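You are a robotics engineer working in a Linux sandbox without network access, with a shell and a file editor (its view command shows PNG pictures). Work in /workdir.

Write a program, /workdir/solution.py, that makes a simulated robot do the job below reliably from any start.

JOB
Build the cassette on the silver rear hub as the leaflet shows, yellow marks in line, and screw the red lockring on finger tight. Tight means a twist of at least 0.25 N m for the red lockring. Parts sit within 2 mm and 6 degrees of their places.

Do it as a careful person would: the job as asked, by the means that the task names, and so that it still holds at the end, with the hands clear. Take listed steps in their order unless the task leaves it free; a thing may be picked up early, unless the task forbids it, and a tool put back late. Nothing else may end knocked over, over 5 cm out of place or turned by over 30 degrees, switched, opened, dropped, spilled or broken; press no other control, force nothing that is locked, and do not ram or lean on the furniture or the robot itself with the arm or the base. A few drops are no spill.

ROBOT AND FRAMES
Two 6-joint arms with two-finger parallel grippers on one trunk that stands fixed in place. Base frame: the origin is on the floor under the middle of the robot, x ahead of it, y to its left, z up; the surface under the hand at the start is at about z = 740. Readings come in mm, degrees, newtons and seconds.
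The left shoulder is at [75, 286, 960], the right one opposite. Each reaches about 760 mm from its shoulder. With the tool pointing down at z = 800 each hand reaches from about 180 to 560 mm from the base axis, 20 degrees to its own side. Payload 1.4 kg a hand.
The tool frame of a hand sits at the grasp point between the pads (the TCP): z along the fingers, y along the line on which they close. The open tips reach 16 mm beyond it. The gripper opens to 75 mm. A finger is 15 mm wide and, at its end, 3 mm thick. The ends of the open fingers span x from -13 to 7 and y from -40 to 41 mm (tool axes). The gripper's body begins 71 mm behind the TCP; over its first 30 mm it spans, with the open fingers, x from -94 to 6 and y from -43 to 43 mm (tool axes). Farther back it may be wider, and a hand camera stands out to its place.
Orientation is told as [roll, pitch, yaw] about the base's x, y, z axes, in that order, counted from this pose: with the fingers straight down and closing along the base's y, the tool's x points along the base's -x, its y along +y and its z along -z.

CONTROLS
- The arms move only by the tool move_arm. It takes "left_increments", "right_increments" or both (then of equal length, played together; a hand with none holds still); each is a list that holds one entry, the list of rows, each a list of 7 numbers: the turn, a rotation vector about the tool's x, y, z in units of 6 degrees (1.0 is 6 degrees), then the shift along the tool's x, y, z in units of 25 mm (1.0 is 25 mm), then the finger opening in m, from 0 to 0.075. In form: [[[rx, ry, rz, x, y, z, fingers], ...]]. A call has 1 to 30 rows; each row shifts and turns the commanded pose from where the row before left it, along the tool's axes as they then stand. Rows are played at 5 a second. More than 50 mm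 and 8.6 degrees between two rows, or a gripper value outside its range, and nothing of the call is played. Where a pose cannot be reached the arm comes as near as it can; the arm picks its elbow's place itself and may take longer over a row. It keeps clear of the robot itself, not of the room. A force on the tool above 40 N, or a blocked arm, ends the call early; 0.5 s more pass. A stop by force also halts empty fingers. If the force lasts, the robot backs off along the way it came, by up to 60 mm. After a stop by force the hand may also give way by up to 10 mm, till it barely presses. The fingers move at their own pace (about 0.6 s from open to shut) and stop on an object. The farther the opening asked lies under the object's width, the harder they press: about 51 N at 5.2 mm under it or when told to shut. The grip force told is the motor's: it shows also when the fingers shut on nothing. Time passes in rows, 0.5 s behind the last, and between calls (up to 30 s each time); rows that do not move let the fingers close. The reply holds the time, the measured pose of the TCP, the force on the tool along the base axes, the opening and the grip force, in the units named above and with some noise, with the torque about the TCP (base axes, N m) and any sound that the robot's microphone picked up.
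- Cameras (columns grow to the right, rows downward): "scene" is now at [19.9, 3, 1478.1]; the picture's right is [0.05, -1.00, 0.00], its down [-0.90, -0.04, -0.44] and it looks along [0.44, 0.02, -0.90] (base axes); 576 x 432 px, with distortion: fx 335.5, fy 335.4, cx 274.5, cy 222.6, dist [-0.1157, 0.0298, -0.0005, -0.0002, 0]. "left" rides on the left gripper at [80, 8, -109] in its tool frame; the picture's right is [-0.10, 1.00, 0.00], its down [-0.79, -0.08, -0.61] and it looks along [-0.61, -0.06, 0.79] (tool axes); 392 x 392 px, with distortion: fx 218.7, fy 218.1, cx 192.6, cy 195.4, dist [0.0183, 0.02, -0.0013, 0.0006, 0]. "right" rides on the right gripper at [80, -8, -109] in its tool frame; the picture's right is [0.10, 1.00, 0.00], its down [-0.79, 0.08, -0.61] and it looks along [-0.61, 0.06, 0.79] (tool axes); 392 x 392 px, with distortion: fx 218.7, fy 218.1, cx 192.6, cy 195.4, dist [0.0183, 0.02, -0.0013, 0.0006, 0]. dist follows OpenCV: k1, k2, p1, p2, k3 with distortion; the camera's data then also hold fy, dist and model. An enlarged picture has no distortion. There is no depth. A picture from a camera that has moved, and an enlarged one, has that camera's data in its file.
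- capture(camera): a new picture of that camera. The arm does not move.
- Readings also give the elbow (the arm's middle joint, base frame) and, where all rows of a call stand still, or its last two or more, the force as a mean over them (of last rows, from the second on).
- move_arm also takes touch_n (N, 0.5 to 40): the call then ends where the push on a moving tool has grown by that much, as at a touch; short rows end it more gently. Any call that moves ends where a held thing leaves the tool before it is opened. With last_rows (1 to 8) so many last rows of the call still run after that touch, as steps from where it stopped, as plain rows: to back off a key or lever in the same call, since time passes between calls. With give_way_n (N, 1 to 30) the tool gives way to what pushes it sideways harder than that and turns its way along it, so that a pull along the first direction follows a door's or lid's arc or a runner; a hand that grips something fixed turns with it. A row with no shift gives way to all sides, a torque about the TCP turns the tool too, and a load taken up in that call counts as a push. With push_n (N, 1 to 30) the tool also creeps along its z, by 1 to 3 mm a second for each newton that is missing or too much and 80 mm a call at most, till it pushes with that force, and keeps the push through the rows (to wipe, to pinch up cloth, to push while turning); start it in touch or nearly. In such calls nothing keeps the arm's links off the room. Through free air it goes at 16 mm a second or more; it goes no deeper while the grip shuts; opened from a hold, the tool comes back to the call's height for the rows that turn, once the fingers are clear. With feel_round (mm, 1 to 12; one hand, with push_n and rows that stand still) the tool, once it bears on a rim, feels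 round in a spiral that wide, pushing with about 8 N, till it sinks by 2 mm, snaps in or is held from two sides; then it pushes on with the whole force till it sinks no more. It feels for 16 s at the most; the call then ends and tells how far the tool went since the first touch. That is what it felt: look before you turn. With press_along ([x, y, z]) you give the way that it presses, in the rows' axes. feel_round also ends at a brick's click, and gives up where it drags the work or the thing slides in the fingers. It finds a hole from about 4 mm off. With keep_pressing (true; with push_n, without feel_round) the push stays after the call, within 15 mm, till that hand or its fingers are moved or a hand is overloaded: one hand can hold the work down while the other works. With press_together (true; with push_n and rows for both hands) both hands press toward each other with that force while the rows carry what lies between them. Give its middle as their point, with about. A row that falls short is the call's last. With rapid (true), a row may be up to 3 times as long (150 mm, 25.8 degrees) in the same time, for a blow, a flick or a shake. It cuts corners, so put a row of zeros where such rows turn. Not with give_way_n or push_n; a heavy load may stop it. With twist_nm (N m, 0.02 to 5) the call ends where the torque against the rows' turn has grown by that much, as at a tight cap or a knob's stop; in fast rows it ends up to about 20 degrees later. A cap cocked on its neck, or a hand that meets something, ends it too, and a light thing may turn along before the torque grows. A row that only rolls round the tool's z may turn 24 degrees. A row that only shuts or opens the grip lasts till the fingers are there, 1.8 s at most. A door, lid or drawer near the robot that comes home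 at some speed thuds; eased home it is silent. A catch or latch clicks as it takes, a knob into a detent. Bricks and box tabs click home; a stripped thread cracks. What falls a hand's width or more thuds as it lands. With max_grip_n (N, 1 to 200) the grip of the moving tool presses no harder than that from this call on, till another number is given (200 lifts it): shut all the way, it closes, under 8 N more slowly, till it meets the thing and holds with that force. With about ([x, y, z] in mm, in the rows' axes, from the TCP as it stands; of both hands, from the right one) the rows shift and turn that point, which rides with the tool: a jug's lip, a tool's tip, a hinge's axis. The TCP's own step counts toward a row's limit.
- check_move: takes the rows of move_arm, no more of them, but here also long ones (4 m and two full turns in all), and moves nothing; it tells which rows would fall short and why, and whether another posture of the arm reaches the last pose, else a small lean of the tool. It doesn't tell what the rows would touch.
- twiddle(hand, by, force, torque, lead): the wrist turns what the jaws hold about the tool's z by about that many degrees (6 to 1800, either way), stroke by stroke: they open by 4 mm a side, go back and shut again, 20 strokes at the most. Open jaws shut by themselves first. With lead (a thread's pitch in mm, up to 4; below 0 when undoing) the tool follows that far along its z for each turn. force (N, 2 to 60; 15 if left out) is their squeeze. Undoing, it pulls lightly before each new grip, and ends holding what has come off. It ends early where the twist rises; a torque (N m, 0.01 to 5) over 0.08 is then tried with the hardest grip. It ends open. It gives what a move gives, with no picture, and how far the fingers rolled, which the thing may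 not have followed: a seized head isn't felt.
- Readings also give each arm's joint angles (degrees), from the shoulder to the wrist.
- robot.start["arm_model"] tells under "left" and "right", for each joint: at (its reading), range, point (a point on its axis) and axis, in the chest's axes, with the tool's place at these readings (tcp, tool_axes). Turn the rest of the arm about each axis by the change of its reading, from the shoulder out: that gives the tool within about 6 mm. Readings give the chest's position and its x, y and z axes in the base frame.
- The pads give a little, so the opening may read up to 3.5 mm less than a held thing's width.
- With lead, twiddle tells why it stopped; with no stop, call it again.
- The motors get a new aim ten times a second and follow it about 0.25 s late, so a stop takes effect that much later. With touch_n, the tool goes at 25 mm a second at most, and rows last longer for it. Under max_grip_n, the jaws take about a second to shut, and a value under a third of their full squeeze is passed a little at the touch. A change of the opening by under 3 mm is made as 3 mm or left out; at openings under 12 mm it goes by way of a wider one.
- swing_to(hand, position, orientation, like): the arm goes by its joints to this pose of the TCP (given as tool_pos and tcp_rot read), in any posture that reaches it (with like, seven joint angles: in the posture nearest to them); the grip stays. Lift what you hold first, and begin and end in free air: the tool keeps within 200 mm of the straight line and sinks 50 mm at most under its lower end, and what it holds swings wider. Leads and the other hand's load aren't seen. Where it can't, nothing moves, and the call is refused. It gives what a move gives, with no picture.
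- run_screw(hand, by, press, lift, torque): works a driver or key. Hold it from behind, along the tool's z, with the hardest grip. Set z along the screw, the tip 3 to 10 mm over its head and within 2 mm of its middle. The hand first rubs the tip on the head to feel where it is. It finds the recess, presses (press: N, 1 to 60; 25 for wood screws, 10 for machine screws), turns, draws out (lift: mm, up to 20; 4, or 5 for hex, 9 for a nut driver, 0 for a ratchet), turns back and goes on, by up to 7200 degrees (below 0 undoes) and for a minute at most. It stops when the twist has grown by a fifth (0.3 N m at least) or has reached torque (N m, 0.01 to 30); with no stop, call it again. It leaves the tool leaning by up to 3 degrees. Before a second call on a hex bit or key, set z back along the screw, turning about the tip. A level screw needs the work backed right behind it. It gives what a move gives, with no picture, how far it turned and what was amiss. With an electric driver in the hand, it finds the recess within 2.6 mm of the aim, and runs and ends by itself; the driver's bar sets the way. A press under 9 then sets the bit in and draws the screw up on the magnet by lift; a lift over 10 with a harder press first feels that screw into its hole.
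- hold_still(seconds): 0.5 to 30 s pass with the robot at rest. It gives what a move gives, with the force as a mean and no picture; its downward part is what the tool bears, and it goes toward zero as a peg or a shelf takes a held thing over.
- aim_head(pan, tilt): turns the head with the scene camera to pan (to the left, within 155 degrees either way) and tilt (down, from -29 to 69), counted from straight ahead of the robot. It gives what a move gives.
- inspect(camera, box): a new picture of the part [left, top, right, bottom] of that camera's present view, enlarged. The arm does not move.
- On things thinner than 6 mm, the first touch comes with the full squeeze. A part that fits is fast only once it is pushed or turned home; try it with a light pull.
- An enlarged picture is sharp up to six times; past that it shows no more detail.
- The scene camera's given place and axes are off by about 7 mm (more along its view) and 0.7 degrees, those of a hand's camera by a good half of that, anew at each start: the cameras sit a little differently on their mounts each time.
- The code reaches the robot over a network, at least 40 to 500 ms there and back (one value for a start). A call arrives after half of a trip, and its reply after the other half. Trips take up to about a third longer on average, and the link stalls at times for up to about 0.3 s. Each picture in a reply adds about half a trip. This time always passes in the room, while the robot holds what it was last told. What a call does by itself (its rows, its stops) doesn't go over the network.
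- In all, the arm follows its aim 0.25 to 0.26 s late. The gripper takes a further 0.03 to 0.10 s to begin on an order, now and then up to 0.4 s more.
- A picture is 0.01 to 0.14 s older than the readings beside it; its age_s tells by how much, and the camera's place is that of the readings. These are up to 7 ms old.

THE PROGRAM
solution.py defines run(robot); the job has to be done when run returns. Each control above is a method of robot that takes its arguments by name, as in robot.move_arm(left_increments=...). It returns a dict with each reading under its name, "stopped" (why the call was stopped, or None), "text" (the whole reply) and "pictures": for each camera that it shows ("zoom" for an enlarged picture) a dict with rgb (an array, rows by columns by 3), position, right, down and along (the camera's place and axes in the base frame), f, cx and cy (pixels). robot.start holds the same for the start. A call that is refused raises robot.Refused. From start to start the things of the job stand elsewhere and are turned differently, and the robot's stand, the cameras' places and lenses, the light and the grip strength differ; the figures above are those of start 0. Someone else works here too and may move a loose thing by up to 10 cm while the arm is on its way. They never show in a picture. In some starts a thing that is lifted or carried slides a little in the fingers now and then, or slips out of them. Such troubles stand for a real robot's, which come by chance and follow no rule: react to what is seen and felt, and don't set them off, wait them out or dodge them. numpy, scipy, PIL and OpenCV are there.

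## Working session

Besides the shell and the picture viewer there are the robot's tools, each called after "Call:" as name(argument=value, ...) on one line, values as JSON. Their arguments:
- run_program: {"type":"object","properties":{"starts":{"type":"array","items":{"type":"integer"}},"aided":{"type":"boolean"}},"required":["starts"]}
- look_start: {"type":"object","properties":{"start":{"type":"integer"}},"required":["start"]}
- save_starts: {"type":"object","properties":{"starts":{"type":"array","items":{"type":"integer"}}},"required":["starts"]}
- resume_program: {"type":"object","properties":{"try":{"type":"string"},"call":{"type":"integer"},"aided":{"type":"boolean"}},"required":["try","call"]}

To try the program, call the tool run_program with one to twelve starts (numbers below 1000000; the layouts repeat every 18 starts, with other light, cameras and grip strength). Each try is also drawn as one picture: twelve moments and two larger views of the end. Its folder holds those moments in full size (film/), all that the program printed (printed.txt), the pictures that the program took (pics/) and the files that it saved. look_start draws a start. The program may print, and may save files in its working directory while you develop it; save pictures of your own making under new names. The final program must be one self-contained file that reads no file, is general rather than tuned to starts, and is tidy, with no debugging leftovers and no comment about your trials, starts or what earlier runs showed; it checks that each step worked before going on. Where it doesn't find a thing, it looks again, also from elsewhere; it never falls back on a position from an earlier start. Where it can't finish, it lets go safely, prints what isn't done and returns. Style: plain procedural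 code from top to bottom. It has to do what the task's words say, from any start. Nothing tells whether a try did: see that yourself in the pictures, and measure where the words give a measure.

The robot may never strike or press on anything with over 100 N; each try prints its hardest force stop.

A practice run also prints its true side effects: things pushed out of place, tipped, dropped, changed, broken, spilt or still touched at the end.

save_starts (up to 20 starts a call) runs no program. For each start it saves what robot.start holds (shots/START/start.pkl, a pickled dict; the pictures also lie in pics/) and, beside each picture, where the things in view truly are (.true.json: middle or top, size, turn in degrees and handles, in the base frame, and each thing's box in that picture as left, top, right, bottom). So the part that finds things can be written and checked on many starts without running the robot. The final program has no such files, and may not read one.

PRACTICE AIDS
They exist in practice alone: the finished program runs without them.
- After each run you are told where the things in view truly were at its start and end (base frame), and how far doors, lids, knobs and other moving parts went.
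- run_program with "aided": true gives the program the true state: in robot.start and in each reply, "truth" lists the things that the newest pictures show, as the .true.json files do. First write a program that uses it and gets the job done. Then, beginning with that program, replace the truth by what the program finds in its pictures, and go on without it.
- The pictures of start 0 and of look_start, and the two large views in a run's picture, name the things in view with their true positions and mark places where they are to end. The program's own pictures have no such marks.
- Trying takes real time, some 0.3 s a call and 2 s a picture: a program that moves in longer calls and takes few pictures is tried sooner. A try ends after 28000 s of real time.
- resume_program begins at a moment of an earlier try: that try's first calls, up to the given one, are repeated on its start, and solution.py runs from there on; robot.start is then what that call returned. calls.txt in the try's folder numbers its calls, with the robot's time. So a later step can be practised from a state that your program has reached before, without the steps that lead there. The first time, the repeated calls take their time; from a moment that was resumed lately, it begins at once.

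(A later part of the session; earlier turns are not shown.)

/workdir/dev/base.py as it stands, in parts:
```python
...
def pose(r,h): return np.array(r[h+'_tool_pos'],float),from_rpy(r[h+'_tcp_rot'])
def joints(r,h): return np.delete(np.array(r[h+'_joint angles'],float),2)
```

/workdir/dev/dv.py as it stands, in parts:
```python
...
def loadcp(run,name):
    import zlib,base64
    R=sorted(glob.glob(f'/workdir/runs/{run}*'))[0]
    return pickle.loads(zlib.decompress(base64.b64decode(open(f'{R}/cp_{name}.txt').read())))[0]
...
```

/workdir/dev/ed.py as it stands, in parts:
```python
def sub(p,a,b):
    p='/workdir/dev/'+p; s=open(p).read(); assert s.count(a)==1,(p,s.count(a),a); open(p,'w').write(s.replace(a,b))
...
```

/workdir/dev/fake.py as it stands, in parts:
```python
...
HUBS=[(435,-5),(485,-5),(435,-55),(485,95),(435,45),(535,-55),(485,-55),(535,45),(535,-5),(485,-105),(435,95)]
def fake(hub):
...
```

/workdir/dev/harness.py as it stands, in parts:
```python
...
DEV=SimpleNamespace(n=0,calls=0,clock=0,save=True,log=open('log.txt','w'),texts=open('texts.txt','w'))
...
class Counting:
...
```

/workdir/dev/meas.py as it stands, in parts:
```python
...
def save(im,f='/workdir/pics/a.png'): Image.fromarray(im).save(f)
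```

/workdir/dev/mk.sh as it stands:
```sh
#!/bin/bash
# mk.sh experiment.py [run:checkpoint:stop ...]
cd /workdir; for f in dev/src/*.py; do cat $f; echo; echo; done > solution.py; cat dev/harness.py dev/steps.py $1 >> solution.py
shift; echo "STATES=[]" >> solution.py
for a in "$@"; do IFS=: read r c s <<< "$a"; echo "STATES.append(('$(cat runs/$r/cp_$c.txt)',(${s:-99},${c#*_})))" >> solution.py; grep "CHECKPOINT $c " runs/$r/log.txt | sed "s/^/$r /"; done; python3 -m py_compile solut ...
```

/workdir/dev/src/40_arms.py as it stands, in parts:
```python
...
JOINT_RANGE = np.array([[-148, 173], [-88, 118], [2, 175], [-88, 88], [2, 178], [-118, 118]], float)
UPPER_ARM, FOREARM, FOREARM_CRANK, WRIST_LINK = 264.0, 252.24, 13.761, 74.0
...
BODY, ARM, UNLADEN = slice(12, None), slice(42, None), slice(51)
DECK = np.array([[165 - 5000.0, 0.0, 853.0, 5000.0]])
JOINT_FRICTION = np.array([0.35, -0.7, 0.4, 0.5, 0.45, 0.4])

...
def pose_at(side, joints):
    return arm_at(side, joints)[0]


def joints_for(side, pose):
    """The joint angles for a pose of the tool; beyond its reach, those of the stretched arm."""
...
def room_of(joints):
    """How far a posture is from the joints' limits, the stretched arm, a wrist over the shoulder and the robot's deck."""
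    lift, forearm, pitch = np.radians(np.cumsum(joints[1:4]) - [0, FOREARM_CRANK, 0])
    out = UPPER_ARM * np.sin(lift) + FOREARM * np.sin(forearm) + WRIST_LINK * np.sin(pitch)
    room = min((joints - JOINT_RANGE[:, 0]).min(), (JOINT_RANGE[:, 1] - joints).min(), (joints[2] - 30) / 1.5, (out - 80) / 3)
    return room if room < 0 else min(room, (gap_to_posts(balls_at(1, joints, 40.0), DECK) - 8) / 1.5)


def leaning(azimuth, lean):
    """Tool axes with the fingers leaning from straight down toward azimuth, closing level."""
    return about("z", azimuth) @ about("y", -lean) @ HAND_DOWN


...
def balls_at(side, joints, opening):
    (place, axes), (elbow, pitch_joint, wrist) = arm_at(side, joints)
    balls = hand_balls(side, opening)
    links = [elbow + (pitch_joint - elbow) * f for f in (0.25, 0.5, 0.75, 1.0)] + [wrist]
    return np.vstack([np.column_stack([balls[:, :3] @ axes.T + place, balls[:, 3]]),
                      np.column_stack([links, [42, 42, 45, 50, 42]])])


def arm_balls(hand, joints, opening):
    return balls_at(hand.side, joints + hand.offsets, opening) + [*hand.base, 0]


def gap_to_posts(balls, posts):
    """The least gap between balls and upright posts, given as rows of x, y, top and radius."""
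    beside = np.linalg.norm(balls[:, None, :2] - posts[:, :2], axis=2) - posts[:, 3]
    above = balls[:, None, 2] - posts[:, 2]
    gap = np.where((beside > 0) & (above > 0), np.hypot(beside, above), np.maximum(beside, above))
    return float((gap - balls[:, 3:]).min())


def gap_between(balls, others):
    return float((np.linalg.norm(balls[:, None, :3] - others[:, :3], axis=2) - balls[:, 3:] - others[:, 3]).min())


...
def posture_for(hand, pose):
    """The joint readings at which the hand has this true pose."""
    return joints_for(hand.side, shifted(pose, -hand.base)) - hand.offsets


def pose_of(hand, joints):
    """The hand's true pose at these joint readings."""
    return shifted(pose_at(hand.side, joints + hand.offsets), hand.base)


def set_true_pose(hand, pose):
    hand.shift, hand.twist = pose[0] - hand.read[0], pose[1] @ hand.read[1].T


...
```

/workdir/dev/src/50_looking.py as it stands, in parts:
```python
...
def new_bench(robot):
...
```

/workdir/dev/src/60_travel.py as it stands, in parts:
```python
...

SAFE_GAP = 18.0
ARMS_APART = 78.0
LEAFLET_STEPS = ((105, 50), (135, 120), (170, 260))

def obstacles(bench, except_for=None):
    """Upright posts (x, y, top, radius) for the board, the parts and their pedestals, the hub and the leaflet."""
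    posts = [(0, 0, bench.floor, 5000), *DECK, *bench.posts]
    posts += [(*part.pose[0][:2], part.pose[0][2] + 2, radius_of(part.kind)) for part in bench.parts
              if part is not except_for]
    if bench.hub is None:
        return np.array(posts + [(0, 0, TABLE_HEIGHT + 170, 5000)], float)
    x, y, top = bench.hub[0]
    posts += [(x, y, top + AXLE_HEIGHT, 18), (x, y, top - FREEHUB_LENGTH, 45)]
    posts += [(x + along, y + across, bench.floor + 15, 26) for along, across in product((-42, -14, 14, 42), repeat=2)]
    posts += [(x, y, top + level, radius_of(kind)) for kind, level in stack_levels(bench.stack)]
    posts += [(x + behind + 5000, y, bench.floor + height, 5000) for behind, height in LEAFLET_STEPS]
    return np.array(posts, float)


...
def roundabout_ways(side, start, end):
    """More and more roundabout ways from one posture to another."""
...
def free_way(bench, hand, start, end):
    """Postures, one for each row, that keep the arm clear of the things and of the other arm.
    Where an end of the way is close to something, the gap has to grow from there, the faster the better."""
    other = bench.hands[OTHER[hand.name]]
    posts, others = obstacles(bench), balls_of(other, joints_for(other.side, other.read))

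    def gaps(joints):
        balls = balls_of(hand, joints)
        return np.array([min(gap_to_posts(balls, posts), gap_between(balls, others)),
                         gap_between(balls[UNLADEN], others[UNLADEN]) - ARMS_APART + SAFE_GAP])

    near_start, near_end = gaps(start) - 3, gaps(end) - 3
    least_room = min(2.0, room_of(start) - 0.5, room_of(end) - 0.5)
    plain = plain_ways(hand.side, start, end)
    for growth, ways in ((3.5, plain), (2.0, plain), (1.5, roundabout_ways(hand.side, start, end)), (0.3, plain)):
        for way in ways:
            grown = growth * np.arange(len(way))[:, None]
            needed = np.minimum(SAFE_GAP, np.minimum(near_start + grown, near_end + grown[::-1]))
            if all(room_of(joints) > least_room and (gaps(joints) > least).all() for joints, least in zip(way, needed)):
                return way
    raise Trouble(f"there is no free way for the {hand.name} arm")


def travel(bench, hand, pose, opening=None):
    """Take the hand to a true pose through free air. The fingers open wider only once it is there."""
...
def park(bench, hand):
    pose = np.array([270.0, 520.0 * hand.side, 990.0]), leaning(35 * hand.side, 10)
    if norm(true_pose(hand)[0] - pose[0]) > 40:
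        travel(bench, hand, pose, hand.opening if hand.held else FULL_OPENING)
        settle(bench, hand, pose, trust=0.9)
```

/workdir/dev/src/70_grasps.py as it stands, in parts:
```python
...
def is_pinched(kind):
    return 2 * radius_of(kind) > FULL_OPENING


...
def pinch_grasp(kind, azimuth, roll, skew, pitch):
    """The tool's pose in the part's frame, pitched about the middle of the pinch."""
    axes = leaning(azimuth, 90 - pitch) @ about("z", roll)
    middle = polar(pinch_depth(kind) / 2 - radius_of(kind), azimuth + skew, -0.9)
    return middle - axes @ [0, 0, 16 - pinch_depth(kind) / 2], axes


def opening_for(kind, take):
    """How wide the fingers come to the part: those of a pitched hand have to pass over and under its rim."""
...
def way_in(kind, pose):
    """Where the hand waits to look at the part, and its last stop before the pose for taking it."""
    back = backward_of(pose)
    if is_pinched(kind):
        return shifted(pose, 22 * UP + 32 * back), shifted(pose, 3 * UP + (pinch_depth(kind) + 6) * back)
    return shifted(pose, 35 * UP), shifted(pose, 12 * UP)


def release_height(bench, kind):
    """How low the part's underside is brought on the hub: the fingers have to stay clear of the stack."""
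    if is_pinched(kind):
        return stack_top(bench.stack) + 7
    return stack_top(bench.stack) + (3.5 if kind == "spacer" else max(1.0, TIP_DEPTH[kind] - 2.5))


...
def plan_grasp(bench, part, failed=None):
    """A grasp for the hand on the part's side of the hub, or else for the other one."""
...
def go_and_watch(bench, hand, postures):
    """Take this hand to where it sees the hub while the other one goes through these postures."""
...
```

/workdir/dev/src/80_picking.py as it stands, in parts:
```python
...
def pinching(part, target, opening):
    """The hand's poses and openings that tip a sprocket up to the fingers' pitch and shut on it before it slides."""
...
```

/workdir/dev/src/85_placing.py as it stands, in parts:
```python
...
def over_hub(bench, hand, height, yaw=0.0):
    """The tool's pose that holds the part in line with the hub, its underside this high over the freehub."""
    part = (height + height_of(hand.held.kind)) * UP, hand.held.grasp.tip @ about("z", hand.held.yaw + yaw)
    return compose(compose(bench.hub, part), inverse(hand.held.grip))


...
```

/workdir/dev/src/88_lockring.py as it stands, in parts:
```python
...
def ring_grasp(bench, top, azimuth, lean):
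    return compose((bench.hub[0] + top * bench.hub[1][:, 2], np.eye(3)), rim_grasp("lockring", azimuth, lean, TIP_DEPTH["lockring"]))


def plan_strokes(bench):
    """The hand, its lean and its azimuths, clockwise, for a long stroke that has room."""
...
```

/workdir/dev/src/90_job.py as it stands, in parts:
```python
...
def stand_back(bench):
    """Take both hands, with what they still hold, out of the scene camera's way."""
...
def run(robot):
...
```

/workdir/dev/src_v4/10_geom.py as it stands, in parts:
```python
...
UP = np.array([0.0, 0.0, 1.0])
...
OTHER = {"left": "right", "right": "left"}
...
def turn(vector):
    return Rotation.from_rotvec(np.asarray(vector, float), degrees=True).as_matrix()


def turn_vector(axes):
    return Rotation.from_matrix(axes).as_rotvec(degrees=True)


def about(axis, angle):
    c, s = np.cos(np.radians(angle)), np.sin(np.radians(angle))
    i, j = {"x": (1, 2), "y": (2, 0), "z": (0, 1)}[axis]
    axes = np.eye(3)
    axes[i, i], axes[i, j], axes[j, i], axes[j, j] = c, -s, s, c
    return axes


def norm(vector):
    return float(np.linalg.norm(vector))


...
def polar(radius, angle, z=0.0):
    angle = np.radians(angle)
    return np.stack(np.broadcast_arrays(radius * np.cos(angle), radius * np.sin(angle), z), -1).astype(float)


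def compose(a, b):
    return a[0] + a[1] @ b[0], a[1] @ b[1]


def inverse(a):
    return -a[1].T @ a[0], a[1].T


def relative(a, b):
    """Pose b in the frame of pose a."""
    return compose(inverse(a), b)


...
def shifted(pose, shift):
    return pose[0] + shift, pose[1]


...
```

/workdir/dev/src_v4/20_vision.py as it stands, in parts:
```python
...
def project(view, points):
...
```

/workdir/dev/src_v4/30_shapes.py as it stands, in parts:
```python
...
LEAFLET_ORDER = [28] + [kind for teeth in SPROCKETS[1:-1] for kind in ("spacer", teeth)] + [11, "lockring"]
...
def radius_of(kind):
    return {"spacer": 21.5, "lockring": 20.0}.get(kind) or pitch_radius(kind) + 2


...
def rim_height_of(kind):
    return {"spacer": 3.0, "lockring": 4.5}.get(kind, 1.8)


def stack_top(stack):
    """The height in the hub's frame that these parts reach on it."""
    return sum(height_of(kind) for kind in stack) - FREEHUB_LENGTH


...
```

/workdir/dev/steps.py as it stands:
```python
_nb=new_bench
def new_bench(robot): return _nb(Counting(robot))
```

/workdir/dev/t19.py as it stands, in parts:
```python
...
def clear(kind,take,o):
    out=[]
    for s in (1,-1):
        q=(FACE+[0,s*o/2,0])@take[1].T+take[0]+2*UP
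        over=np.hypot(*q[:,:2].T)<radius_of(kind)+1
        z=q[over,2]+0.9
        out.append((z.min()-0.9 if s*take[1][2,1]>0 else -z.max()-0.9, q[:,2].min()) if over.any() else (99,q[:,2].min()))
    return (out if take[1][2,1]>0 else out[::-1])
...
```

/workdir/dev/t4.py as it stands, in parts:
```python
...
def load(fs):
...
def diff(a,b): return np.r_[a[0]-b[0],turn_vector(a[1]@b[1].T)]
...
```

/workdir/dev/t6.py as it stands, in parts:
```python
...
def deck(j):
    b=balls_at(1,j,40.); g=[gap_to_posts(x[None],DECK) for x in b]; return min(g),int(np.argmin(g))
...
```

```bash
cd /workdir/dev; cat > mc.py <<'E'
from dv import *
import copy
exec(open('/workdir/dev/fake.py').read())
def play(bench,hand,aims,opening=None,rest=0,**k):
    if aims: hand.aim=hand.read=aims[-1]
    if opening is not None: hand.opening=np.atleast_1d(opening)[-1]
    set_true_pose(hand,pose_of(hand,joints_for(hand.side,hand.read)))
def settle(bench,hand,pose,trust=0): put(hand,pose)
def put(hand,pose):
    hand.aim=hand.read=pose_at(hand.side,posture_for(hand,pose)); set_true_pose(hand,pose)
EV=[]
def note(tag,*a):
    if tag=='tier' and a[0]>1: EV.append(f'tier{a[0]}')
runs=[r[14:] for r in sorted(glob.glob('/workdir/runs/04[25]_*')+glob.glob('/workdir/runs/035_*')) if glob.glob(r+'/cp_13_0.txt')]
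for seed in range(int(sys.argv[1]),int(sys.argv[2])):
    rnd=np.random.default_rng(seed); run=runs[seed%len(runs)]; hub=HUBS[seed%11]
    src=loadcp(run,'13_0'); b=fake(hub); b.missed=[]
    true=[h for h in HUBS if norm(src.hub[0][:2]-h)<24][0]; off=src.hub[0]-[*true,880]
    b.hub=(b.hub[0]+off,src.hub[1]); b.floor+=off[2]
    for p in b.parts: p.pose=(p.pose[0]+off,p.pose[1])
    b.lenses['scene']['pose']=src.lenses['scene']['pose']
    for n,h in b.hands.items():
        s=src.hands[n]; h.offsets,h.base,h.mount=s.offsets+rnd.normal(0,.3,6),s.base+rnd.normal(0,1,3),s.mount
        put(h,(np.array([270.0,520.0*h.side,990.0]),leaning(35*h.side,10)))
    out=[]; t=time.time()
    for kind in LEAFLET_ORDER:
        part=min((p for p in b.parts if p.kind==kind),key=lambda p:norm(p.pose[0]-b.hub[0])); step='plan'; EV.clear(); h=None
        try:
            g=plan_grasp(b,part); h=g.hand; o=b.hands[OTHER[h.name]]; T=compose(part.pose,g.take)
            if g.info[0]<6: EV.append(f'room{g.info[0]:.0f}')
            step='watch'; go_and_watch(b,o,g.postures)
            step='go'; travel(b,h,shifted(way_in(kind,T)[0],15*UP),opening_for(kind,g.take))
            b.parts=[p for p in b.parts if p is not part]; x,y,l=part.pose[0]; b.posts+=[(x,y,l+2,14.5),(x,y,l-rim_height_of(kind),20)]
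            up=pinching(part,T,0)[0][-1] if is_pinched(kind) else T
            put(h,shifted(up,40*UP)); h.opening=0.
            h.held=SimpleNamespace(kind=kind,grip=inverse(g.hold),grasp=g,yaw=0.,home=part.pose)
            step='carry'; travel(b,h,over_hub(b,h,36))
            put(h,shifted(over_hub(b,h,release_height(b,kind)),b.hub[1]@g.way_out)); h.held=None
            h.opening=8. if is_pinched(kind) else min(75,2*radius_of(kind)+12)
        except Trouble as e:
            EV.append(step.upper()+':'+str(e)[:22])
            b.parts=[p for p in b.parts if p is not part]
            for h in b.hands.values(): h.held=None; put(h,(np.array([270.0,520.0*h.side,990.0]),leaning(35*h.side,10)))
        b.stack.append(kind)
        if EV: out.append(f'{len(b.stack)}/{kind}:'+','.join(EV))
    try:
        EV.clear(); step='strokes'; h,lean,az=plan_strokes(b); park(b,b.hands[OTHER[h.name]]); travel(b,h,ring_grasp(b,stack_top(LEAFLET_ORDER)+31,az[0],lean),58.); 
        put(h,ring_grasp(b,50,az[0],lean)); park(b,h); out+=EV+[f'az{len(az)}']*(len(az)<12)
    except Trouble as e: out.append(step.upper()+str(e))
    print(seed,hub,run[4:],round(time.time()-t),' '.join(out),flush=True)
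E
python3 - <<'E'
from ed import *
sub('src/60_travel.py','''    for growth, ways in ((3.5, plain), (2.0, plain), (1.5, roundabout_ways(hand.side, start, end)), (0.3, plain)):
        for way in ways:
            grown = growth * np.arange(len(way))[:, None]
            needed = np.minimum(SAFE_GAP, np.minimum(near_start + grown, near_end + grown[::-1]))
            if all(room_of(joints) > least_room and (gaps(joints) > least).all() for joints, least in zip(way, needed)):
                return way
''','''    for gap, growth, ways in ((SAFE_GAP, 3.5, plain), (SAFE_GAP, 2.0, plain), (SAFE_GAP, 1.5, roundabout_ways(hand.side, start, end)),
                              (LEAST_GAP, 2.0, plain), (SAFE_GAP, 0.3, plain), (LEAST_GAP, 1.0, roundabout_ways(hand.side, start, end))):
        for way in ways:
            grown = growth * np.arange(len(way))[:, None]
            needed = np.minimum(gap, np.minimum(near_start + grown, near_end + grown[::-1]))
            if all(room_of(joints) > least_room and (gaps(joints) > least).all() for joints, least in zip(way, needed)):
                note("tier", [(18, 3.5), (18, 2), (18, 1.5), (11, 2), (18, .3), (11, 1)].index((gap, growth)))
                return way
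''')
sub('src/60_travel.py','SAFE_GAP = 18.0\n','SAFE_GAP = 18.0\nLEAST_GAP = 11.0\n')
E
export OMP_NUM_THREADS=1 OPENBLAS_NUM_THREADS=1; cd /workdir; (PYTHONPATH=dev timeout 560 python3 dev/mc.py 0 40 > /tmp/mc1.txt 2>&1 &); PYTHONPATH=dev timeout 560 python3 dev/mc.py 40 80 > /tmp/mc2.txt 2>&1; cat /tmp/mc1.txt /tmp/mc2.txt
```

```text
Traceback (most recent call last):
  File "/workdir/dev/mc.py", line 1, in <module>
    from dv import *
  File "/workdir/dev/dv.py", line 3, in <module>
    for f in sorted(glob.glob('/workdir/dev/src/*.py')): exec(compile(open(f).read(),f,'exec'))
                                                         ~~~~^^^^^^^^^^^^^^^^^^^^^^^^^^^^^^^^^^
  File "/workdir/dev/src/10_geom.py", line 6, in <module>
    import cv2
ModuleNotFoundError: No module named 'cv2'
Traceback (most recent call last):
  File "/workdir/dev/mc.py", line 1, in <module>
    from dv import *
  File "/workdir/dev/dv.py", line 3, in <module>
    for f in sorted(glob.glob('/workdir/dev/src/*.py')): exec(compile(open(f).read(),f,'exec'))
                                                         ~~~~^^^^^^^^^^^^^^^^^^^^^^^^^^^^^^^^^^
  File "/workdir/dev/src/10_geom.py", line 6, in <module>
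    import cv2
ModuleNotFoundError: No module named 'cv2'
```

```bash
cd /workdir; sed -i "1s/.*/exec(open('dev\/dv.py').read())/" dev/mc.py; export OMP_NUM_THREADS=1 OPENBLAS_NUM_THREADS=1; (timeout 560 python3 dev/mc.py 0 40 > /tmp/mc1.txt 2>&1 &); timeout 560 python3 dev/mc.py 40 80 > /tmp/mc2.txt 2>&1; cat /tmp/mc1.txt /tmp/mc2.txt | cut -c1-200
```

```text
0 (435, -5) start48 15 5/21:WATCH:the left hand finds no
1 (485, -5) start49 17 
2 (435, -55) start50 17 6/spacer:tier2 9/17:tier2
3 (485, 95) start51 15 3/24:tier3
4 (435, 45) start52 14 5/21:room6,WATCH:the left hand finds no 7/19:tier2
5 (535, -55) start53 23 
6 (485, -55) start54 18 
7 (535, 45) start57 17 
8 (535, -5) start59 29 3/24:tier3 4/spacer:tier5
9 (485, -105) start60 20 
10 (435, 95) start61 17 5/21:tier3 6/spacer:tier2
11 (435, -5) start62 14 6/spacer:tier2
12 (485, -5) start63 16 
13 (435, -55) start69 16 
14 (485, 95) start72 12 
15 (435, 45) start73 11 5/21:room5
16 (535, -55) start74 24 
17 (485, -55) start75 18 
18 (535, 45) start76 15 
19 (535, -5) start85 22 
20 (485, -105) start77 28 
21 (435, 95) start78 11 5/21:room5
22 (435, -5) start79 14 5/21:room5
23 (485, -5) start80 15 
24 (435, -55) start82 17 5/21:room5 6/spacer:tier2
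25 (485, 95) start83 13 
26 (435, 45) start84 13 5/21:room3
27 (535, -55) start86 29 
28 (485, -55) start87 19 
29 (535, 45) start88 18 
30 (535, -5) start89 23 
40 (535, 45) start60 18 
41 (535, -5) start61 23 
42 (485, -105) start62 17 
43 (435, 95) start63 11 5/21:PLAN:neither hand can bring 7/19:tier2
44 (435, -5) start69 15 5/21:room4 6/spacer:tier2
45 (485, -5) start72 17 
46 (435, -55) start73 16 6/spacer:tier2
47 (485, 95) start74 12 
48 (435, 45) start75 13 5/21:room4
49 (535, -55) start76 23 
50 (485, -55) start85 19 
51 (535, 45) start77 21 
52 (535, -5) start78 21 
53 (485, -105) start79 23 
54 (435, 95) start80 10 5/21:PLAN:neither hand can bring 7/19:tier2
55 (435, -5) start82 13 5/21:room3 6/spacer:tier2
56 (485, -5) start83 17 3/24:tier2
57 (435, -55) start84 15 3/24:room6 5/21:WATCH:the left hand finds no
58 (485, 95) start86 13 
59 (435, 45) start87 11 6/spacer:tier2
60 (535, -55) start88 22 
61 (485, -55) start89 18 
62 (535, 45) start48 18 4/spacer:tier2
63 (535, -5) start49 22 
64 (485, -105) start50 23 
65 (435, 95) start51 14 1/28:tier2
66 (435, -5) start52 15 5/21:WATCH:the left hand finds no
67 (485, -5) start53 16 
68 (435, -55) start54 16 5/21:room4 6/spacer:tier2
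69 (485, 95) start57 12 
70 (435, 45) start59 13 
71 (535, -55) start60 29 
```

```bash
cd /workdir; python3 - <<'E'
s=open('dev/mc.py').read()
i=s.index("for seed in range"); j=s.index("    out=[]; t=")
body=s[i:j].split('\n',1)[1]
open('dev/mcbase.py','w').write(s[:i]+"def mcbench(seed):\n"+body+"    return b,hub,run\n")
open('dev/mc.py','w').write("exec(open('dev/mcbase.py').read())\nfor seed in eval(sys.argv[1]):\n    b,hub,run=mcbench(seed)\n"+s[j:])
E
cat > dev/t25.py <<'E'
exec(open('dev/mcbase.py').read())
def why(joints):
    lift, forearm, pitch = np.radians(np.cumsum(joints[1:4]) - [0, FOREARM_CRANK, 0])
    out = UPPER_ARM * np.sin(lift) + FOREARM * np.sin(forearm) + WRIST_LINK * np.sin(pitch)
    v=np.r_[joints - JOINT_RANGE[:, 0],JOINT_RANGE[:, 1] - joints,(joints[2] - 30) / 1.5, (out - 80) / 3,(gap_to_posts(balls_at(1, joints, 40.0), DECK) - 8) / 1.5]
    n=[f'J{i}lo' for i in range(1,7)]+[f'J{i}hi' for i in range(1,7)]+['str','out','deck']
    return f'{n[v.argmin()]}{v.min():.0f}'
for seed in (0,4,43,54,57):
    b,hub,run=mcbench(seed); b.stack=LEAFLET_ORDER[:4]; b.parts=[p for p in b.parts if p.kind not in(28,24)]
    part=[p for p in b.parts if p.kind==21][0]; hand=b.hands['left']; posts=obstacles(b,part); R=[]
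    print(seed,hub,hand.offsets,hand.base,b.hub[0])
    for az,roll,skew,tip in product(range(0,360,5),(90,-90),(0,-45,45),(0,4)):
        hold=pinch_grasp(21,az,roll,skew,0); at=compose((b.hub[0],b.hub[1]@turn(polar(tip,az+90))),hold); low=shifted(at,release_height(b,21)*UP)
        P=[posture_for(hand,p) for p in (at,shifted(at,35*UP),low,shifted(low,b.hub[1]@polar(-34,az+skew/2)))]; rp=[room_of(j) for j in P]
        if min(rp)<-3: continue
        for pitch in range(22,65,6):
            take=pinch_grasp(21,az,roll,skew,pitch); T=compose(part.pose,take)
            Q=[posture_for(hand,p) for p in (T,*way_in(21,T),shifted(T,60*UP))]; rq=[room_of(j) for j in Q]
            gap=min(gap_to_posts(arm_balls(hand,j,opening_for(21,take))[BODY],posts) for j in (P[2:]+Q[:3])) if min(rq)>-3 else 0
            R.append((min(rp+rq+[gap*4]),f'az{az} roll{roll} skew{skew} tip{tip} pitch{pitch} hub[{np.argmin(rp)}] {why(P[np.argmin(rp)])} part[{np.argmin(rq)}] {why(Q[np.argmin(rq)])} gap{gap:.0f}'))
    for r in sorted(R,reverse=True)[:5]: print('   ',r[1])
E
python3 dev/t25.py
```

```text
0 (435, -5) [-0.82 -0.04 -0.82  4.4  -2.72  2.72] [20.27 15.07 -9.87] [441.62   4.33 876.12]
    az90 roll-90 skew-45 tip4 pitch64 hub[3] J5lo12 part[2] deck8 gap4
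    az90 roll-90 skew-45 tip0 pitch64 hub[3] J5lo11 part[2] deck8 gap4
    az80 roll-90 skew0 tip4 pitch64 hub[3] J5lo6 part[0] deck4 gap14
    az90 roll-90 skew-45 tip4 pitch58 hub[3] J5lo12 part[2] deck4 gap4
    az90 roll-90 skew-45 tip0 pitch58 hub[3] J5lo11 part[2] deck4 gap4
4 (435, 45) [ 0.55 -0.43 -0.03  2.45  1.42 -0.44] [ 14.56  -2.72 -12.8 ] [442.35  42.79 873.17]
    az100 roll-90 skew-45 tip4 pitch64 hub[3] J5lo9 part[2] deck8 gap26
    az105 roll-90 skew-45 tip4 pitch64 hub[3] J5lo14 part[2] deck5 gap21
    az95 roll-90 skew-45 tip4 pitch64 hub[3] J5lo5 part[2] deck12 gap16
    az95 roll-90 skew-45 tip4 pitch58 hub[3] J5lo5 part[2] deck7 gap16
    az200 roll90 skew45 tip4 pitch64 hub[3] J5hi5 part[2] deck8 gap22
43 (435, 95) [ 0.1  -0.62 -0.36  1.28 -0.8  -2.88] [ 7.42 -7.15 -8.48] [437.19  88.68 880.5 ]
    az110 roll-90 skew-45 tip4 pitch64 hub[3] J5lo13 part[2] deck9 gap20
    az105 roll-90 skew-45 tip4 pitch64 hub[3] J5lo9 part[2] deck11 gap24
    az115 roll-90 skew-45 tip4 pitch64 hub[2] J4lo7 part[2] deck8 gap17
    az105 roll-90 skew-45 tip4 pitch58 hub[3] J5lo9 part[2] deck5 gap16
    az100 roll-90 skew-45 tip4 pitch64 hub[3] J5lo5 part[2] deck14 gap27
54 (435, 95) [-0.09 -0.28  0.61  2.55  1.21 -0.01] [-2.43 -0.42 -2.72] [425.05  96.62 876.53]
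    az200 roll90 skew45 tip4 pitch64 hub[3] J5hi7 part[2] deck10 gap16
    az105 roll-90 skew-45 tip4 pitch64 hub[3] J5lo7 part[2] deck7 gap13
    az205 roll90 skew45 tip4 pitch64 hub[3] J5hi4 part[2] deck10 gap17
    az210 roll90 skew45 tip4 pitch64 hub[3] J5hi4 part[2] deck11 gap18
    az210 roll90 skew45 tip4 pitch58 hub[3] J5hi4 part[2] deck4 gap9
57 (435, -55) [-0.58 -0.82 -0.04  4.61 -2.59  3.4 ] [10.13 -1.46 -7.8 ] [432.08 -61.5  885.57]
    az90 roll-90 skew-45 tip4 pitch64 hub[3] J5lo17 part[2] deck10 gap4
    az90 roll-90 skew-45 tip0 pitch64 hub[2] J4lo11 part[2] deck10 gap4
    az80 roll-90 skew0 tip4 pitch64 hub[3] J5lo8 part[0] deck6 gap13
    az80 roll-90 skew0 tip0 pitch64 hub[3] J5lo6 part[0] deck6 gap12
    az95 roll-90 skew-45 tip4 pitch64 hub[2] J4lo20 part[2] deck6 gap16
```

```bash
cd /workdir; ls runs/045_start77/film; grep -l check_move dev/*.py
```

```text
00_0s.png
01_33s.png
02_99s.png
03_148s.png
04_232s.png
05_339s.png
06_536s.png
07_742s.png
08_915s.png
09_1074s.png
10_1325s.png
11_1501s.png
dev/x1.py
```

View /workdir/runs/045_start77/film.png

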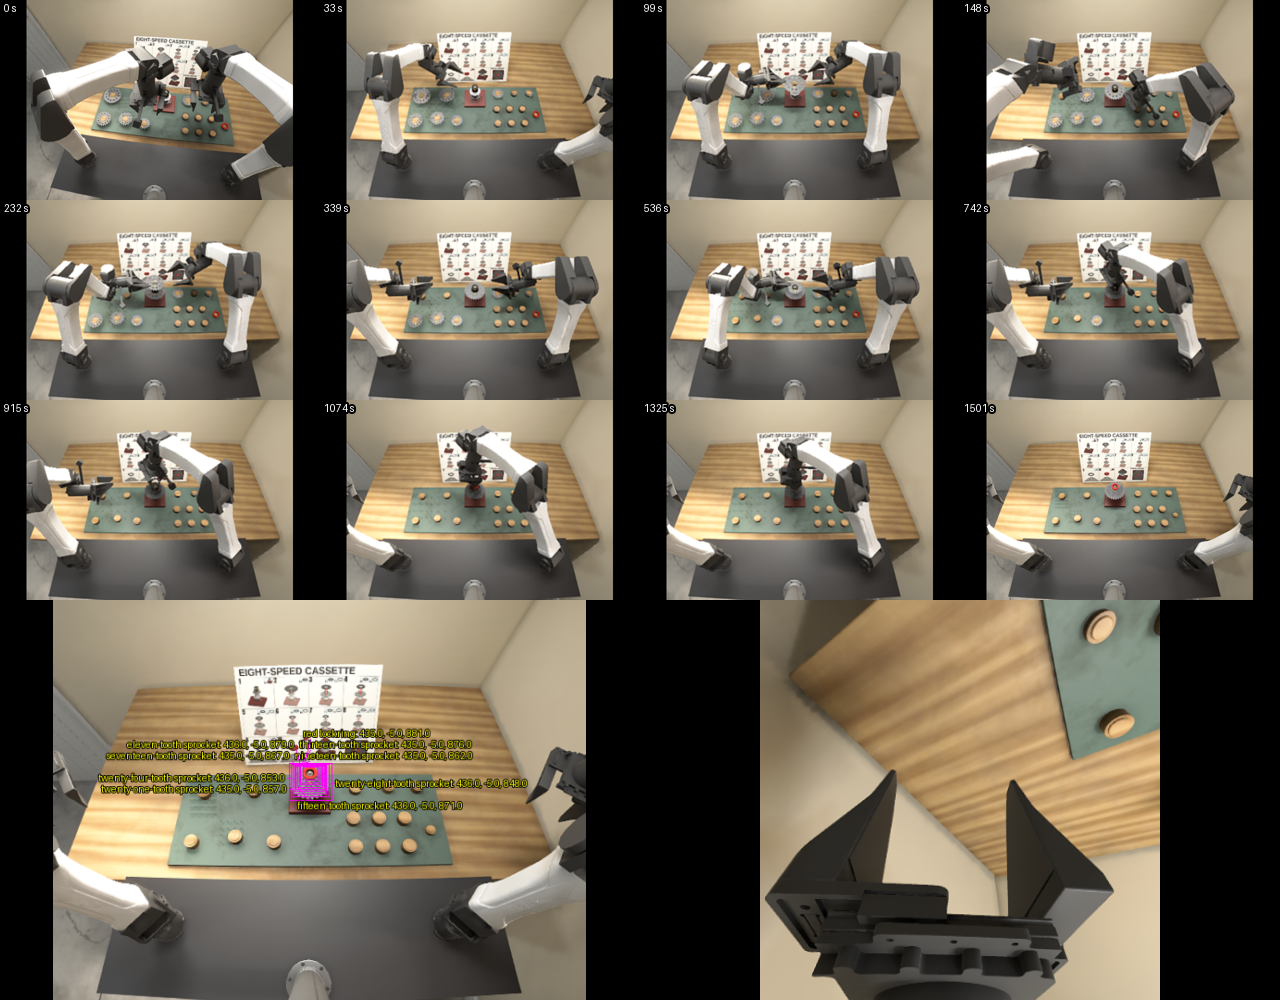

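```bash
cd /workdir; cat dev/x1.py; cat > dev/t26.py <<'E'
exec(open('dev/dv.py').read())
from PIL import Image
for s in (0,1,6):
    try: st=pickle.load(open(f'shots/{s}/start.pkl','rb'))
    except Exception as e: print(e); continue
b=loadcp('045_start77','13_0'); v=b.lenses['scene']
im=Image.open('runs/045_start77/film/11_1501s.png'); print(im.size)
from scipy.optimize import least_squares
for px in ((80,299),(472,301),(48,424),(505,424)):
    print(px,least_squares(lambda p:project(v,np.r_[p,853.])-px,[100,0]).x)
E
python3 dev/t26.py
```

```text
def probe(robot,hand,poses):
    rows=[];a=hand.aim
    for p in poses:
        sh,ro=relative(a,p); a=p
        rows.append([float(v) for v in (*turn_vector(ro) / 6, *sh / 25, .03)])
    return robot.check_move(**{hand.name+'_increments':[rows]})['text']
def run(robot):
    bench,x=restore(robot)
    hand=bench.hands['left']; park(bench,bench.hands['right']); travel(bench,hand,(np.array([400.,60,980]),leaning(-20,80)@about('z',90)))
    def ok(p):
        t=probe(robot,hand,[p]); return 'every row is in reach' in t, t
    def bis(f,a,b):
        if not ok(f(a))[0]: return None
        o,t=ok(f(b))
        if o: return None
        while abs(a-b)>1.5:
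            m=(a+b)/2; o,u=ok(f(m))
            if o: a=m
            else: b=m; t=u
        return a if 'body' in t else None
    out=[]; rnd=np.random.default_rng(1)
    while len(out)<45 and DEV.calls<1100:
        ax=leaning(rnd.uniform(-60,20),rnd.uniform(50,92))@about('z',rnd.choice([90,-90]))
        p0=np.array([470,rnd.uniform(-100,350),rnd.uniform(780,900)])
        way=np.array([-1.,0,0]) if rnd.random()<.6 else np.array([0,0,-1.])
        if way[2]: p0=np.array([rnd.uniform(300,400),p0[1],950])
        f=lambda s:(p0+s*way,ax)
        good=[s for s in range(0,200,5) if room_of(joints_for(1,f(s)))>3]
        if len(good)<10 or np.diff(good).max()>5: continue
        s=bis(f,good[0],good[-1])
        if s is not None: out.append(joints_for(1,f(s)))
    np.save('deck.npy',out); print(len(out))
(640, 400)
(80, 299) [166.   427.01]
(472, 301) [ 161.95 -432.47]
(48, 424) [-74.06 426.77]
(505, 424) [ -73.86 -434.64]
```

```bash
cd /workdir; cat > dev/x2.py <<'E'
def probe(robot,hand,poses):
    rows=[];a=hand.aim
    for p in poses:
        sh,ro=relative(a,p); a=p
        rows.append([float(v) for v in (*turn_vector(ro) / 6, *sh / 25, .03)])
    return robot.check_move(**{hand.name+'_increments':[rows]})['text']
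def run(robot):
    bench=new_bench(Counting(robot)); robot=bench.robot; stand_back(bench)
    hand=bench.hands['left']; bench.hub=(np.array([2000.,0,0]),np.eye(3)); travel(bench,hand,(np.array([300.,480,980]),leaning(-50,40)@about('z',-90)))
    DECK[0,2]=0
    def ok(p):
        t=probe(robot,hand,[p]); return 'every row is in reach' in t, t
    def bis(f,a,b):
        if not ok(f(a))[0]: return None
        o,t=ok(f(b))
        if o: print('free',joints_for(1,f(b)),f(b)[0]); free.append(joints_for(1,f(b))); return None
        while abs(a-b)>1.5:
            m=(a+b)/2; o,u=ok(f(m))
            if o: a=m
            else: b=m; t=u
        print(' '.join(t.split())[:150])
        return a if 'body' in t else None
    out=[]; free=[]; rnd=np.random.default_rng(1)
    while len(out)<40 and DEV.calls<700:
        ax=leaning(rnd.uniform(-90,-30),rnd.uniform(35,75))@about('z',-90)
        p0=np.array([rnd.uniform(230,300),520,rnd.uniform(760,800)])
        f=lambda s:(p0+s*np.array([0,-1.,0]),ax)
        good=[s for s in range(0,260,5) if room_of(joints_for(1,f(s)))>3]
        if len(good)<10 or np.diff(good).max()>5: continue
        s=bis(f,good[0],good[-1])
        if s is not None: out.append(joints_for(1,f(s)))
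    np.save('deck.npy',out); np.save('free.npy',free); print(len(out))
E
dev/mk.sh dev/x2.py
```

```text
(no output)
```

Call:
run_program(starts=[0])

```text
start 0: the program ran to its end; ended at 84 s after 355 calls; force stops 0; side effects: none; picture: runs/046_start0/film.png
truly, at the start (base frame, mm): twenty-eight-tooth sprocket middle [450.0, 320.0, 770.0], turned -78.0 degrees; black spacer ring middle [275.0, -130.0, 772.0], turned -90.0 degrees; twenty-four-tooth sprocket middle [455.0, 165.0, 770.0], turned -105.0 degrees; black spacer ring middle [275.0, -205.0, 772.0], turned -90.0 degrees; twenty-one-tooth sprocket middle [290.0, 330.0, 770.0], turned -70.0 degrees; black spacer ring middle [275.0, -280.0, 772.0], turned -90.0 degrees; nineteen-tooth sprocket middle [305.0, 205.0, 770.0], turned -98.0 degrees; black spacer ring middle [360.0, -130.0, 772.0], turned -90.0 degrees; seventeen-tooth sprocket middle [465.0, -145.0, 770.0], turned -76.0 degrees; black spacer ring middle [360.0, -205.0, 772.0], turned -90.0 degrees; fifteen-tooth sprocket middle [290.0, 95.0, 770.0], turned -108.0 degrees; black spacer ring middle [360.0, -280.0, 772.0], turned -90.0 degrees; thirteen-tooth sprocket middle [470.0, -340.0, 770.0], turned -81.0 degrees; eleven-tooth sprocket middle [470.0, -248.0, 771.0], turned -102.0 degrees; red lockring middle [325.0, -355.0, 766.0], turned -90.0 degrees; cassette job board middle [375.0, -5.0, 756.0], turned -90.0 degrees
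truly, at the end (base frame, mm): twenty-eight-tooth sprocket middle [450.0, 320.0, 770.0], turned -78.0 degrees; black spacer ring middle [275.0, -130.0, 772.0], turned -90.0 degrees; twenty-four-tooth sprocket middle [455.0, 165.0, 770.0], turned -105.0 degrees; black spacer ring middle [275.0, -205.0, 772.0], turned -90.0 degrees; twenty-one-tooth sprocket middle [290.0, 330.0, 770.0], turned -70.0 degrees; black spacer ring middle [275.0, -280.0, 772.0], turned -90.0 degrees; nineteen-tooth sprocket middle [305.0, 205.0, 770.0], turned -98.0 degrees; black spacer ring middle [360.0, -130.0, 772.0], turned -90.0 degrees; seventeen-tooth sprocket middle [465.0, -145.0, 770.0], turned -76.0 degrees; black spacer ring middle [360.0, -205.0, 772.0], turned -90.0 degrees; fifteen-tooth sprocket middle [290.0, 95.0, 770.0], turned -108.0 degrees; black spacer ring middle [360.0, -280.0, 772.0], turned -90.0 degrees; thirteen-tooth sprocket middle [470.0, -340.0, 770.0], turned -81.0 degrees; eleven-tooth sprocket middle [470.0, -248.0, 771.0], turned -102.0 degrees; red lockring middle [325.0, -355.0, 766.0], turned -90.0 degrees
's body; short by 4.0 mm and 0.0 degrees; no clear posture reaches the last pose
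left hand would fall short: row 1 (row 1: the arm would meet the robot's body; short by 4.0 mm and 0.0 degrees; another posture of the arm reaches the
left hand would fall short: row 1 (row 1: the arm would meet the robot's body; short by 4.0 mm and 0.0 degrees; no clear posture reaches the last pose
left hand would fall short: row 1 (row 1: the arm would meet the robot's body; short by 5.0 mm and 1.0 degrees; another posture of the arm reaches the
left hand would fall short: row 1 (row 1: the arm would meet the robot's body; short by 4.0 mm and 0.0 degrees; another posture of the arm reaches the
left hand would fall short: row 1 (row 1: the arm would meet the robot's body; short by 7.0 mm and 0.0 degrees; another posture of the arm reaches the
left hand would fall short: row 1 (row 1: the arm would meet the robot's body; short by 6.0 mm and 1.0 degrees; another posture of the arm reaches the
left hand would fall short: row 1 (row 1: the arm would meet the robot's body; short by 3.0 mm and 0.0 degrees; another posture of the arm reaches the
left hand would fall short: row 1 (row 1: the arm would meet the robot's body; short by 4.0 mm and 0.0 degrees; another posture of the arm reaches the
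left hand would fall short: row 1 (row 1: the arm would meet the robot's body; short by 4.0 mm and 1.0 degrees; another posture of the arm reaches the
left hand would fall short: row 1 (row 1: the arm would meet the robot's body; short by 3.0 mm and 0.0 degrees; another posture of the arm reaches the
left hand would fall short: row 1 (row 1: the arm would meet the robot's body; short by 4.0 mm and 0.0 degrees; another posture of the arm reaches the
left hand would fall short: row 1 (row 1: the arm would meet the robot's body; short by 3.0 mm and 0.0 degrees; another posture of the arm reaches the
left hand would fall short: row 1 (row 1: the arm would meet the robot's body; short by 4.0 mm and 1.0 degrees; another posture of the arm reaches the
left hand would fall short: row 1 (row 1: the arm would meet the robot's body; short by 5.0 mm and 1.0 degrees; another posture of the arm reaches the
left hand would fall short: row 1 (row 1: the arm would meet the robot's body; short by 4.0 mm and 1.0 degrees; another posture of the arm reaches the
left hand would fall short: row 1 (row 1: the arm would meet the robot's body; short by 4.0 mm and 0.0 degrees; no clear posture reaches the last pose
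35
```

```bash
cd /workdir; cat > dev/t27.py <<'E'
exec(open('dev/dv.py').read())
J=np.load('runs/046_start0/deck.npy'); F=np.load('runs/046_start0/free.npy')
def gaps(j,Y):
    B=balls_at(1,j,30.); d=np.c_[B[:,0]-165,np.abs(B[:,1])-Y,B[:,2]-853]
    g=np.linalg.norm(d.clip(0),axis=1)+d.max(1).clip(None,0)-B[:,3]; return g.min(),g.argmin(),d[g.argmin()]
for j in J[:35]:
    g,i,d=gaps(j,430); print(round(g),i,d.round(),end=' | ')
print(); print([round(gaps(j,430)[0]) for j in F])
E
python3 dev/t27.py
```

```text
-2 44 [-58.  20. -29.] | -6 44 [ 10.  12. -11.] | -2 44 [-33.  20. -36.] | -1 44 [-20.  21. -15.] | -4 44 [-36.  18. -38.] | -2 44 [ -3.  20. -64.] | -4 44 [-28.  18. -17.] | -8 44 [  7.  12. -32.] | -3 44 [-31.  19. -49.] | -6 44 [-33.  16.  -3.] | -9 44 [ 10.   8. -25.] | -1 44 [-28.  21. -52.] | -5 44 [-16.  17. -41.] | -6 44 [-45.  14.   8.] | -5 44 [-68.  17. -49.] | -3 44 [-24.  19. -26.] | -6 44 [-17.  16. -29.] | -4 44 [-5. 18. -7.] | -9 44 [ 7. 11.  2.] | -3 44 [ -2.  19. -13.] | -5 44 [-26.   8.  15.] | -1 44 [ -6.  21. -13.] | -4 44 [-3. 18. -3.] | -4 44 [-25.  18. -14.] | -2 44 [-38.  20. -13.] | -5 44 [  1.  17. -47.] | -2 44 [-6. 20. -9.] | -3 44 [-20.  19. -44.] | -1 44 [-47.  21. -15.] | -1 44 [-23.  20.   3.] | -5 44 [-20.  17. -23.] | -3 44 [-24.  19. -44.] | -1 44 [-14.  21. -27.] | -2 44 [-45.  20. -23.] | -6 44 [15. -2.  6.] | 
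[-3, -1, 6]
```

```bash
cd /workdir/dev; python3 - <<'E'
from ed import *
sub('src/40_arms.py','DECK = np.array([[165 - 5000.0, 0.0, 853.0, 5000.0]])\n','DECK_CORNER = np.array([165.0, 430.0, 853.0])\n')
sub('src/40_arms.py','(gap_to_posts(balls_at(1, joints, 40.0), DECK) - 8) / 1.5)','(gap_to_deck(balls_at(1, joints, 40.0)) - 8) / 1.5)')
sub('src/40_arms.py','''def gap_between(balls, others):''','''def gap_to_deck(balls):
    """The least gap between balls and the deck that the robot's arms stand on."""
    beyond = np.column_stack([balls[:, 0], np.abs(balls[:, 1]), balls[:, 2]]) - DECK_CORNER
    return float((np.linalg.norm(beyond.clip(0), axis=1) + beyond.max(1).clip(None, 0) - balls[:, 3]).min())


def gap_between(balls, others):''')
sub('src/60_travel.py','5000), *DECK, *bench.posts]','5000), *bench.posts]')
sub('src/60_travel.py','min(gap_to_posts(balls, posts), gap_between(balls, others)),','min(gap_to_posts(balls, posts), gap_to_deck(balls), gap_between(balls, others)),')
E
cd /workdir; python3 - <<'E'
s=open('dev/mc.py').read()
s=s.replace("            if g.info[0]<6: EV.append(f'room{g.info[0]:.0f}')\n","            if g.info[0]<6: EV.append(f'room{g.info[0]:.0f}')\n            if h.side*(part.pose[0][1]-b.hub[0][1])<0: EV.append('otherhand')\n            pitch=np.degrees(np.arcsin(-g.take[1][2,2]))\n            if is_pinched(kind) and pitch>41: EV.append(f'p{pitch:.0f}')\n")
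open('dev/mc.py','w').write(s)
E
export OMP_NUM_THREADS=1 OPENBLAS_NUM_THREADS=1; (timeout 560 python3 dev/mc.py "[s for s in range(0,45) if s%11 in (0,2,4,10)]" > /tmp/mc1.txt 2>&1 &); timeout 560 python3 dev/mc.py "[s for s in range(45,90) if s%11 in (0,2,4,10)]" > /tmp/mc2.txt 2>&1; sleep 15; cat /tmp/mc1.txt /tmp/mc2.txt | cut -c1-200
```

```text
0 (435, -5) start48 15 5/21:room6,tier2
2 (435, -55) start50 16 5/21:room5,p52 6/spacer:tier2 9/17:tier2
4 (435, 45) start52 16 5/21:tier2 7/19:tier2
10 (435, 95) start61 10 
11 (435, -5) start62 14 5/21:otherhand,WATCH:the left hand finds no
13 (435, -55) start69 17 5/21:room3,p52
15 (435, 45) start73 12 5/21:tier2
21 (435, 95) start78 10 
22 (435, -5) start79 22 5/21:room3,p52,tier5
24 (435, -55) start82 18 5/21:otherhand,WATCH:the left hand finds no 9/17:tier2
26 (435, 45) start84 12 5/21:tier2
32 (435, 95) start49 12 1/28:tier2
33 (435, -5) start50 15 5/21:p52 6/spacer:tier2
35 (435, -55) start52 18 5/21:otherhand,WATCH:the left hand finds no 9/17:tier2 13/13:tier2
37 (435, 45) start54 14 
43 (435, 95) start63 13 5/21:tier2
46 (435, -55) start73 17 5/21:otherhand,WATCH:the left hand finds no
48 (435, 45) start75 12 5/21:tier2
54 (435, 95) start80 12 5/21:tier2
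55 (435, -5) start82 14 5/21:room3
57 (435, -55) start84 16 3/24:room6 5/21:otherhand,WATCH:the left hand finds no
59 (435, 45) start87 14 
65 (435, 95) start51 14 1/28:tier2
66 (435, -5) start52 13 5/21:otherhand,WATCH:the left hand finds no
68 (435, -55) start54 18 5/21:room3,p52 6/spacer:tier2
70 (435, 45) start59 14 5/21:tier2
76 (435, 95) start72 12 5/21:tier2
77 (435, -5) start73 12 5/21:room3,p52
79 (435, -55) start75 18 5/21:otherhand,WATCH:the left hand finds no 9/17:tier2 14/11:tier2
81 (435, 45) start85 14 5/21:tier2
87 (435, 95) start83 14 1/28:tier2 5/21:tier2 10/spacer:tier2
88 (435, -5) start84 17 5/21:room5,tier2
```

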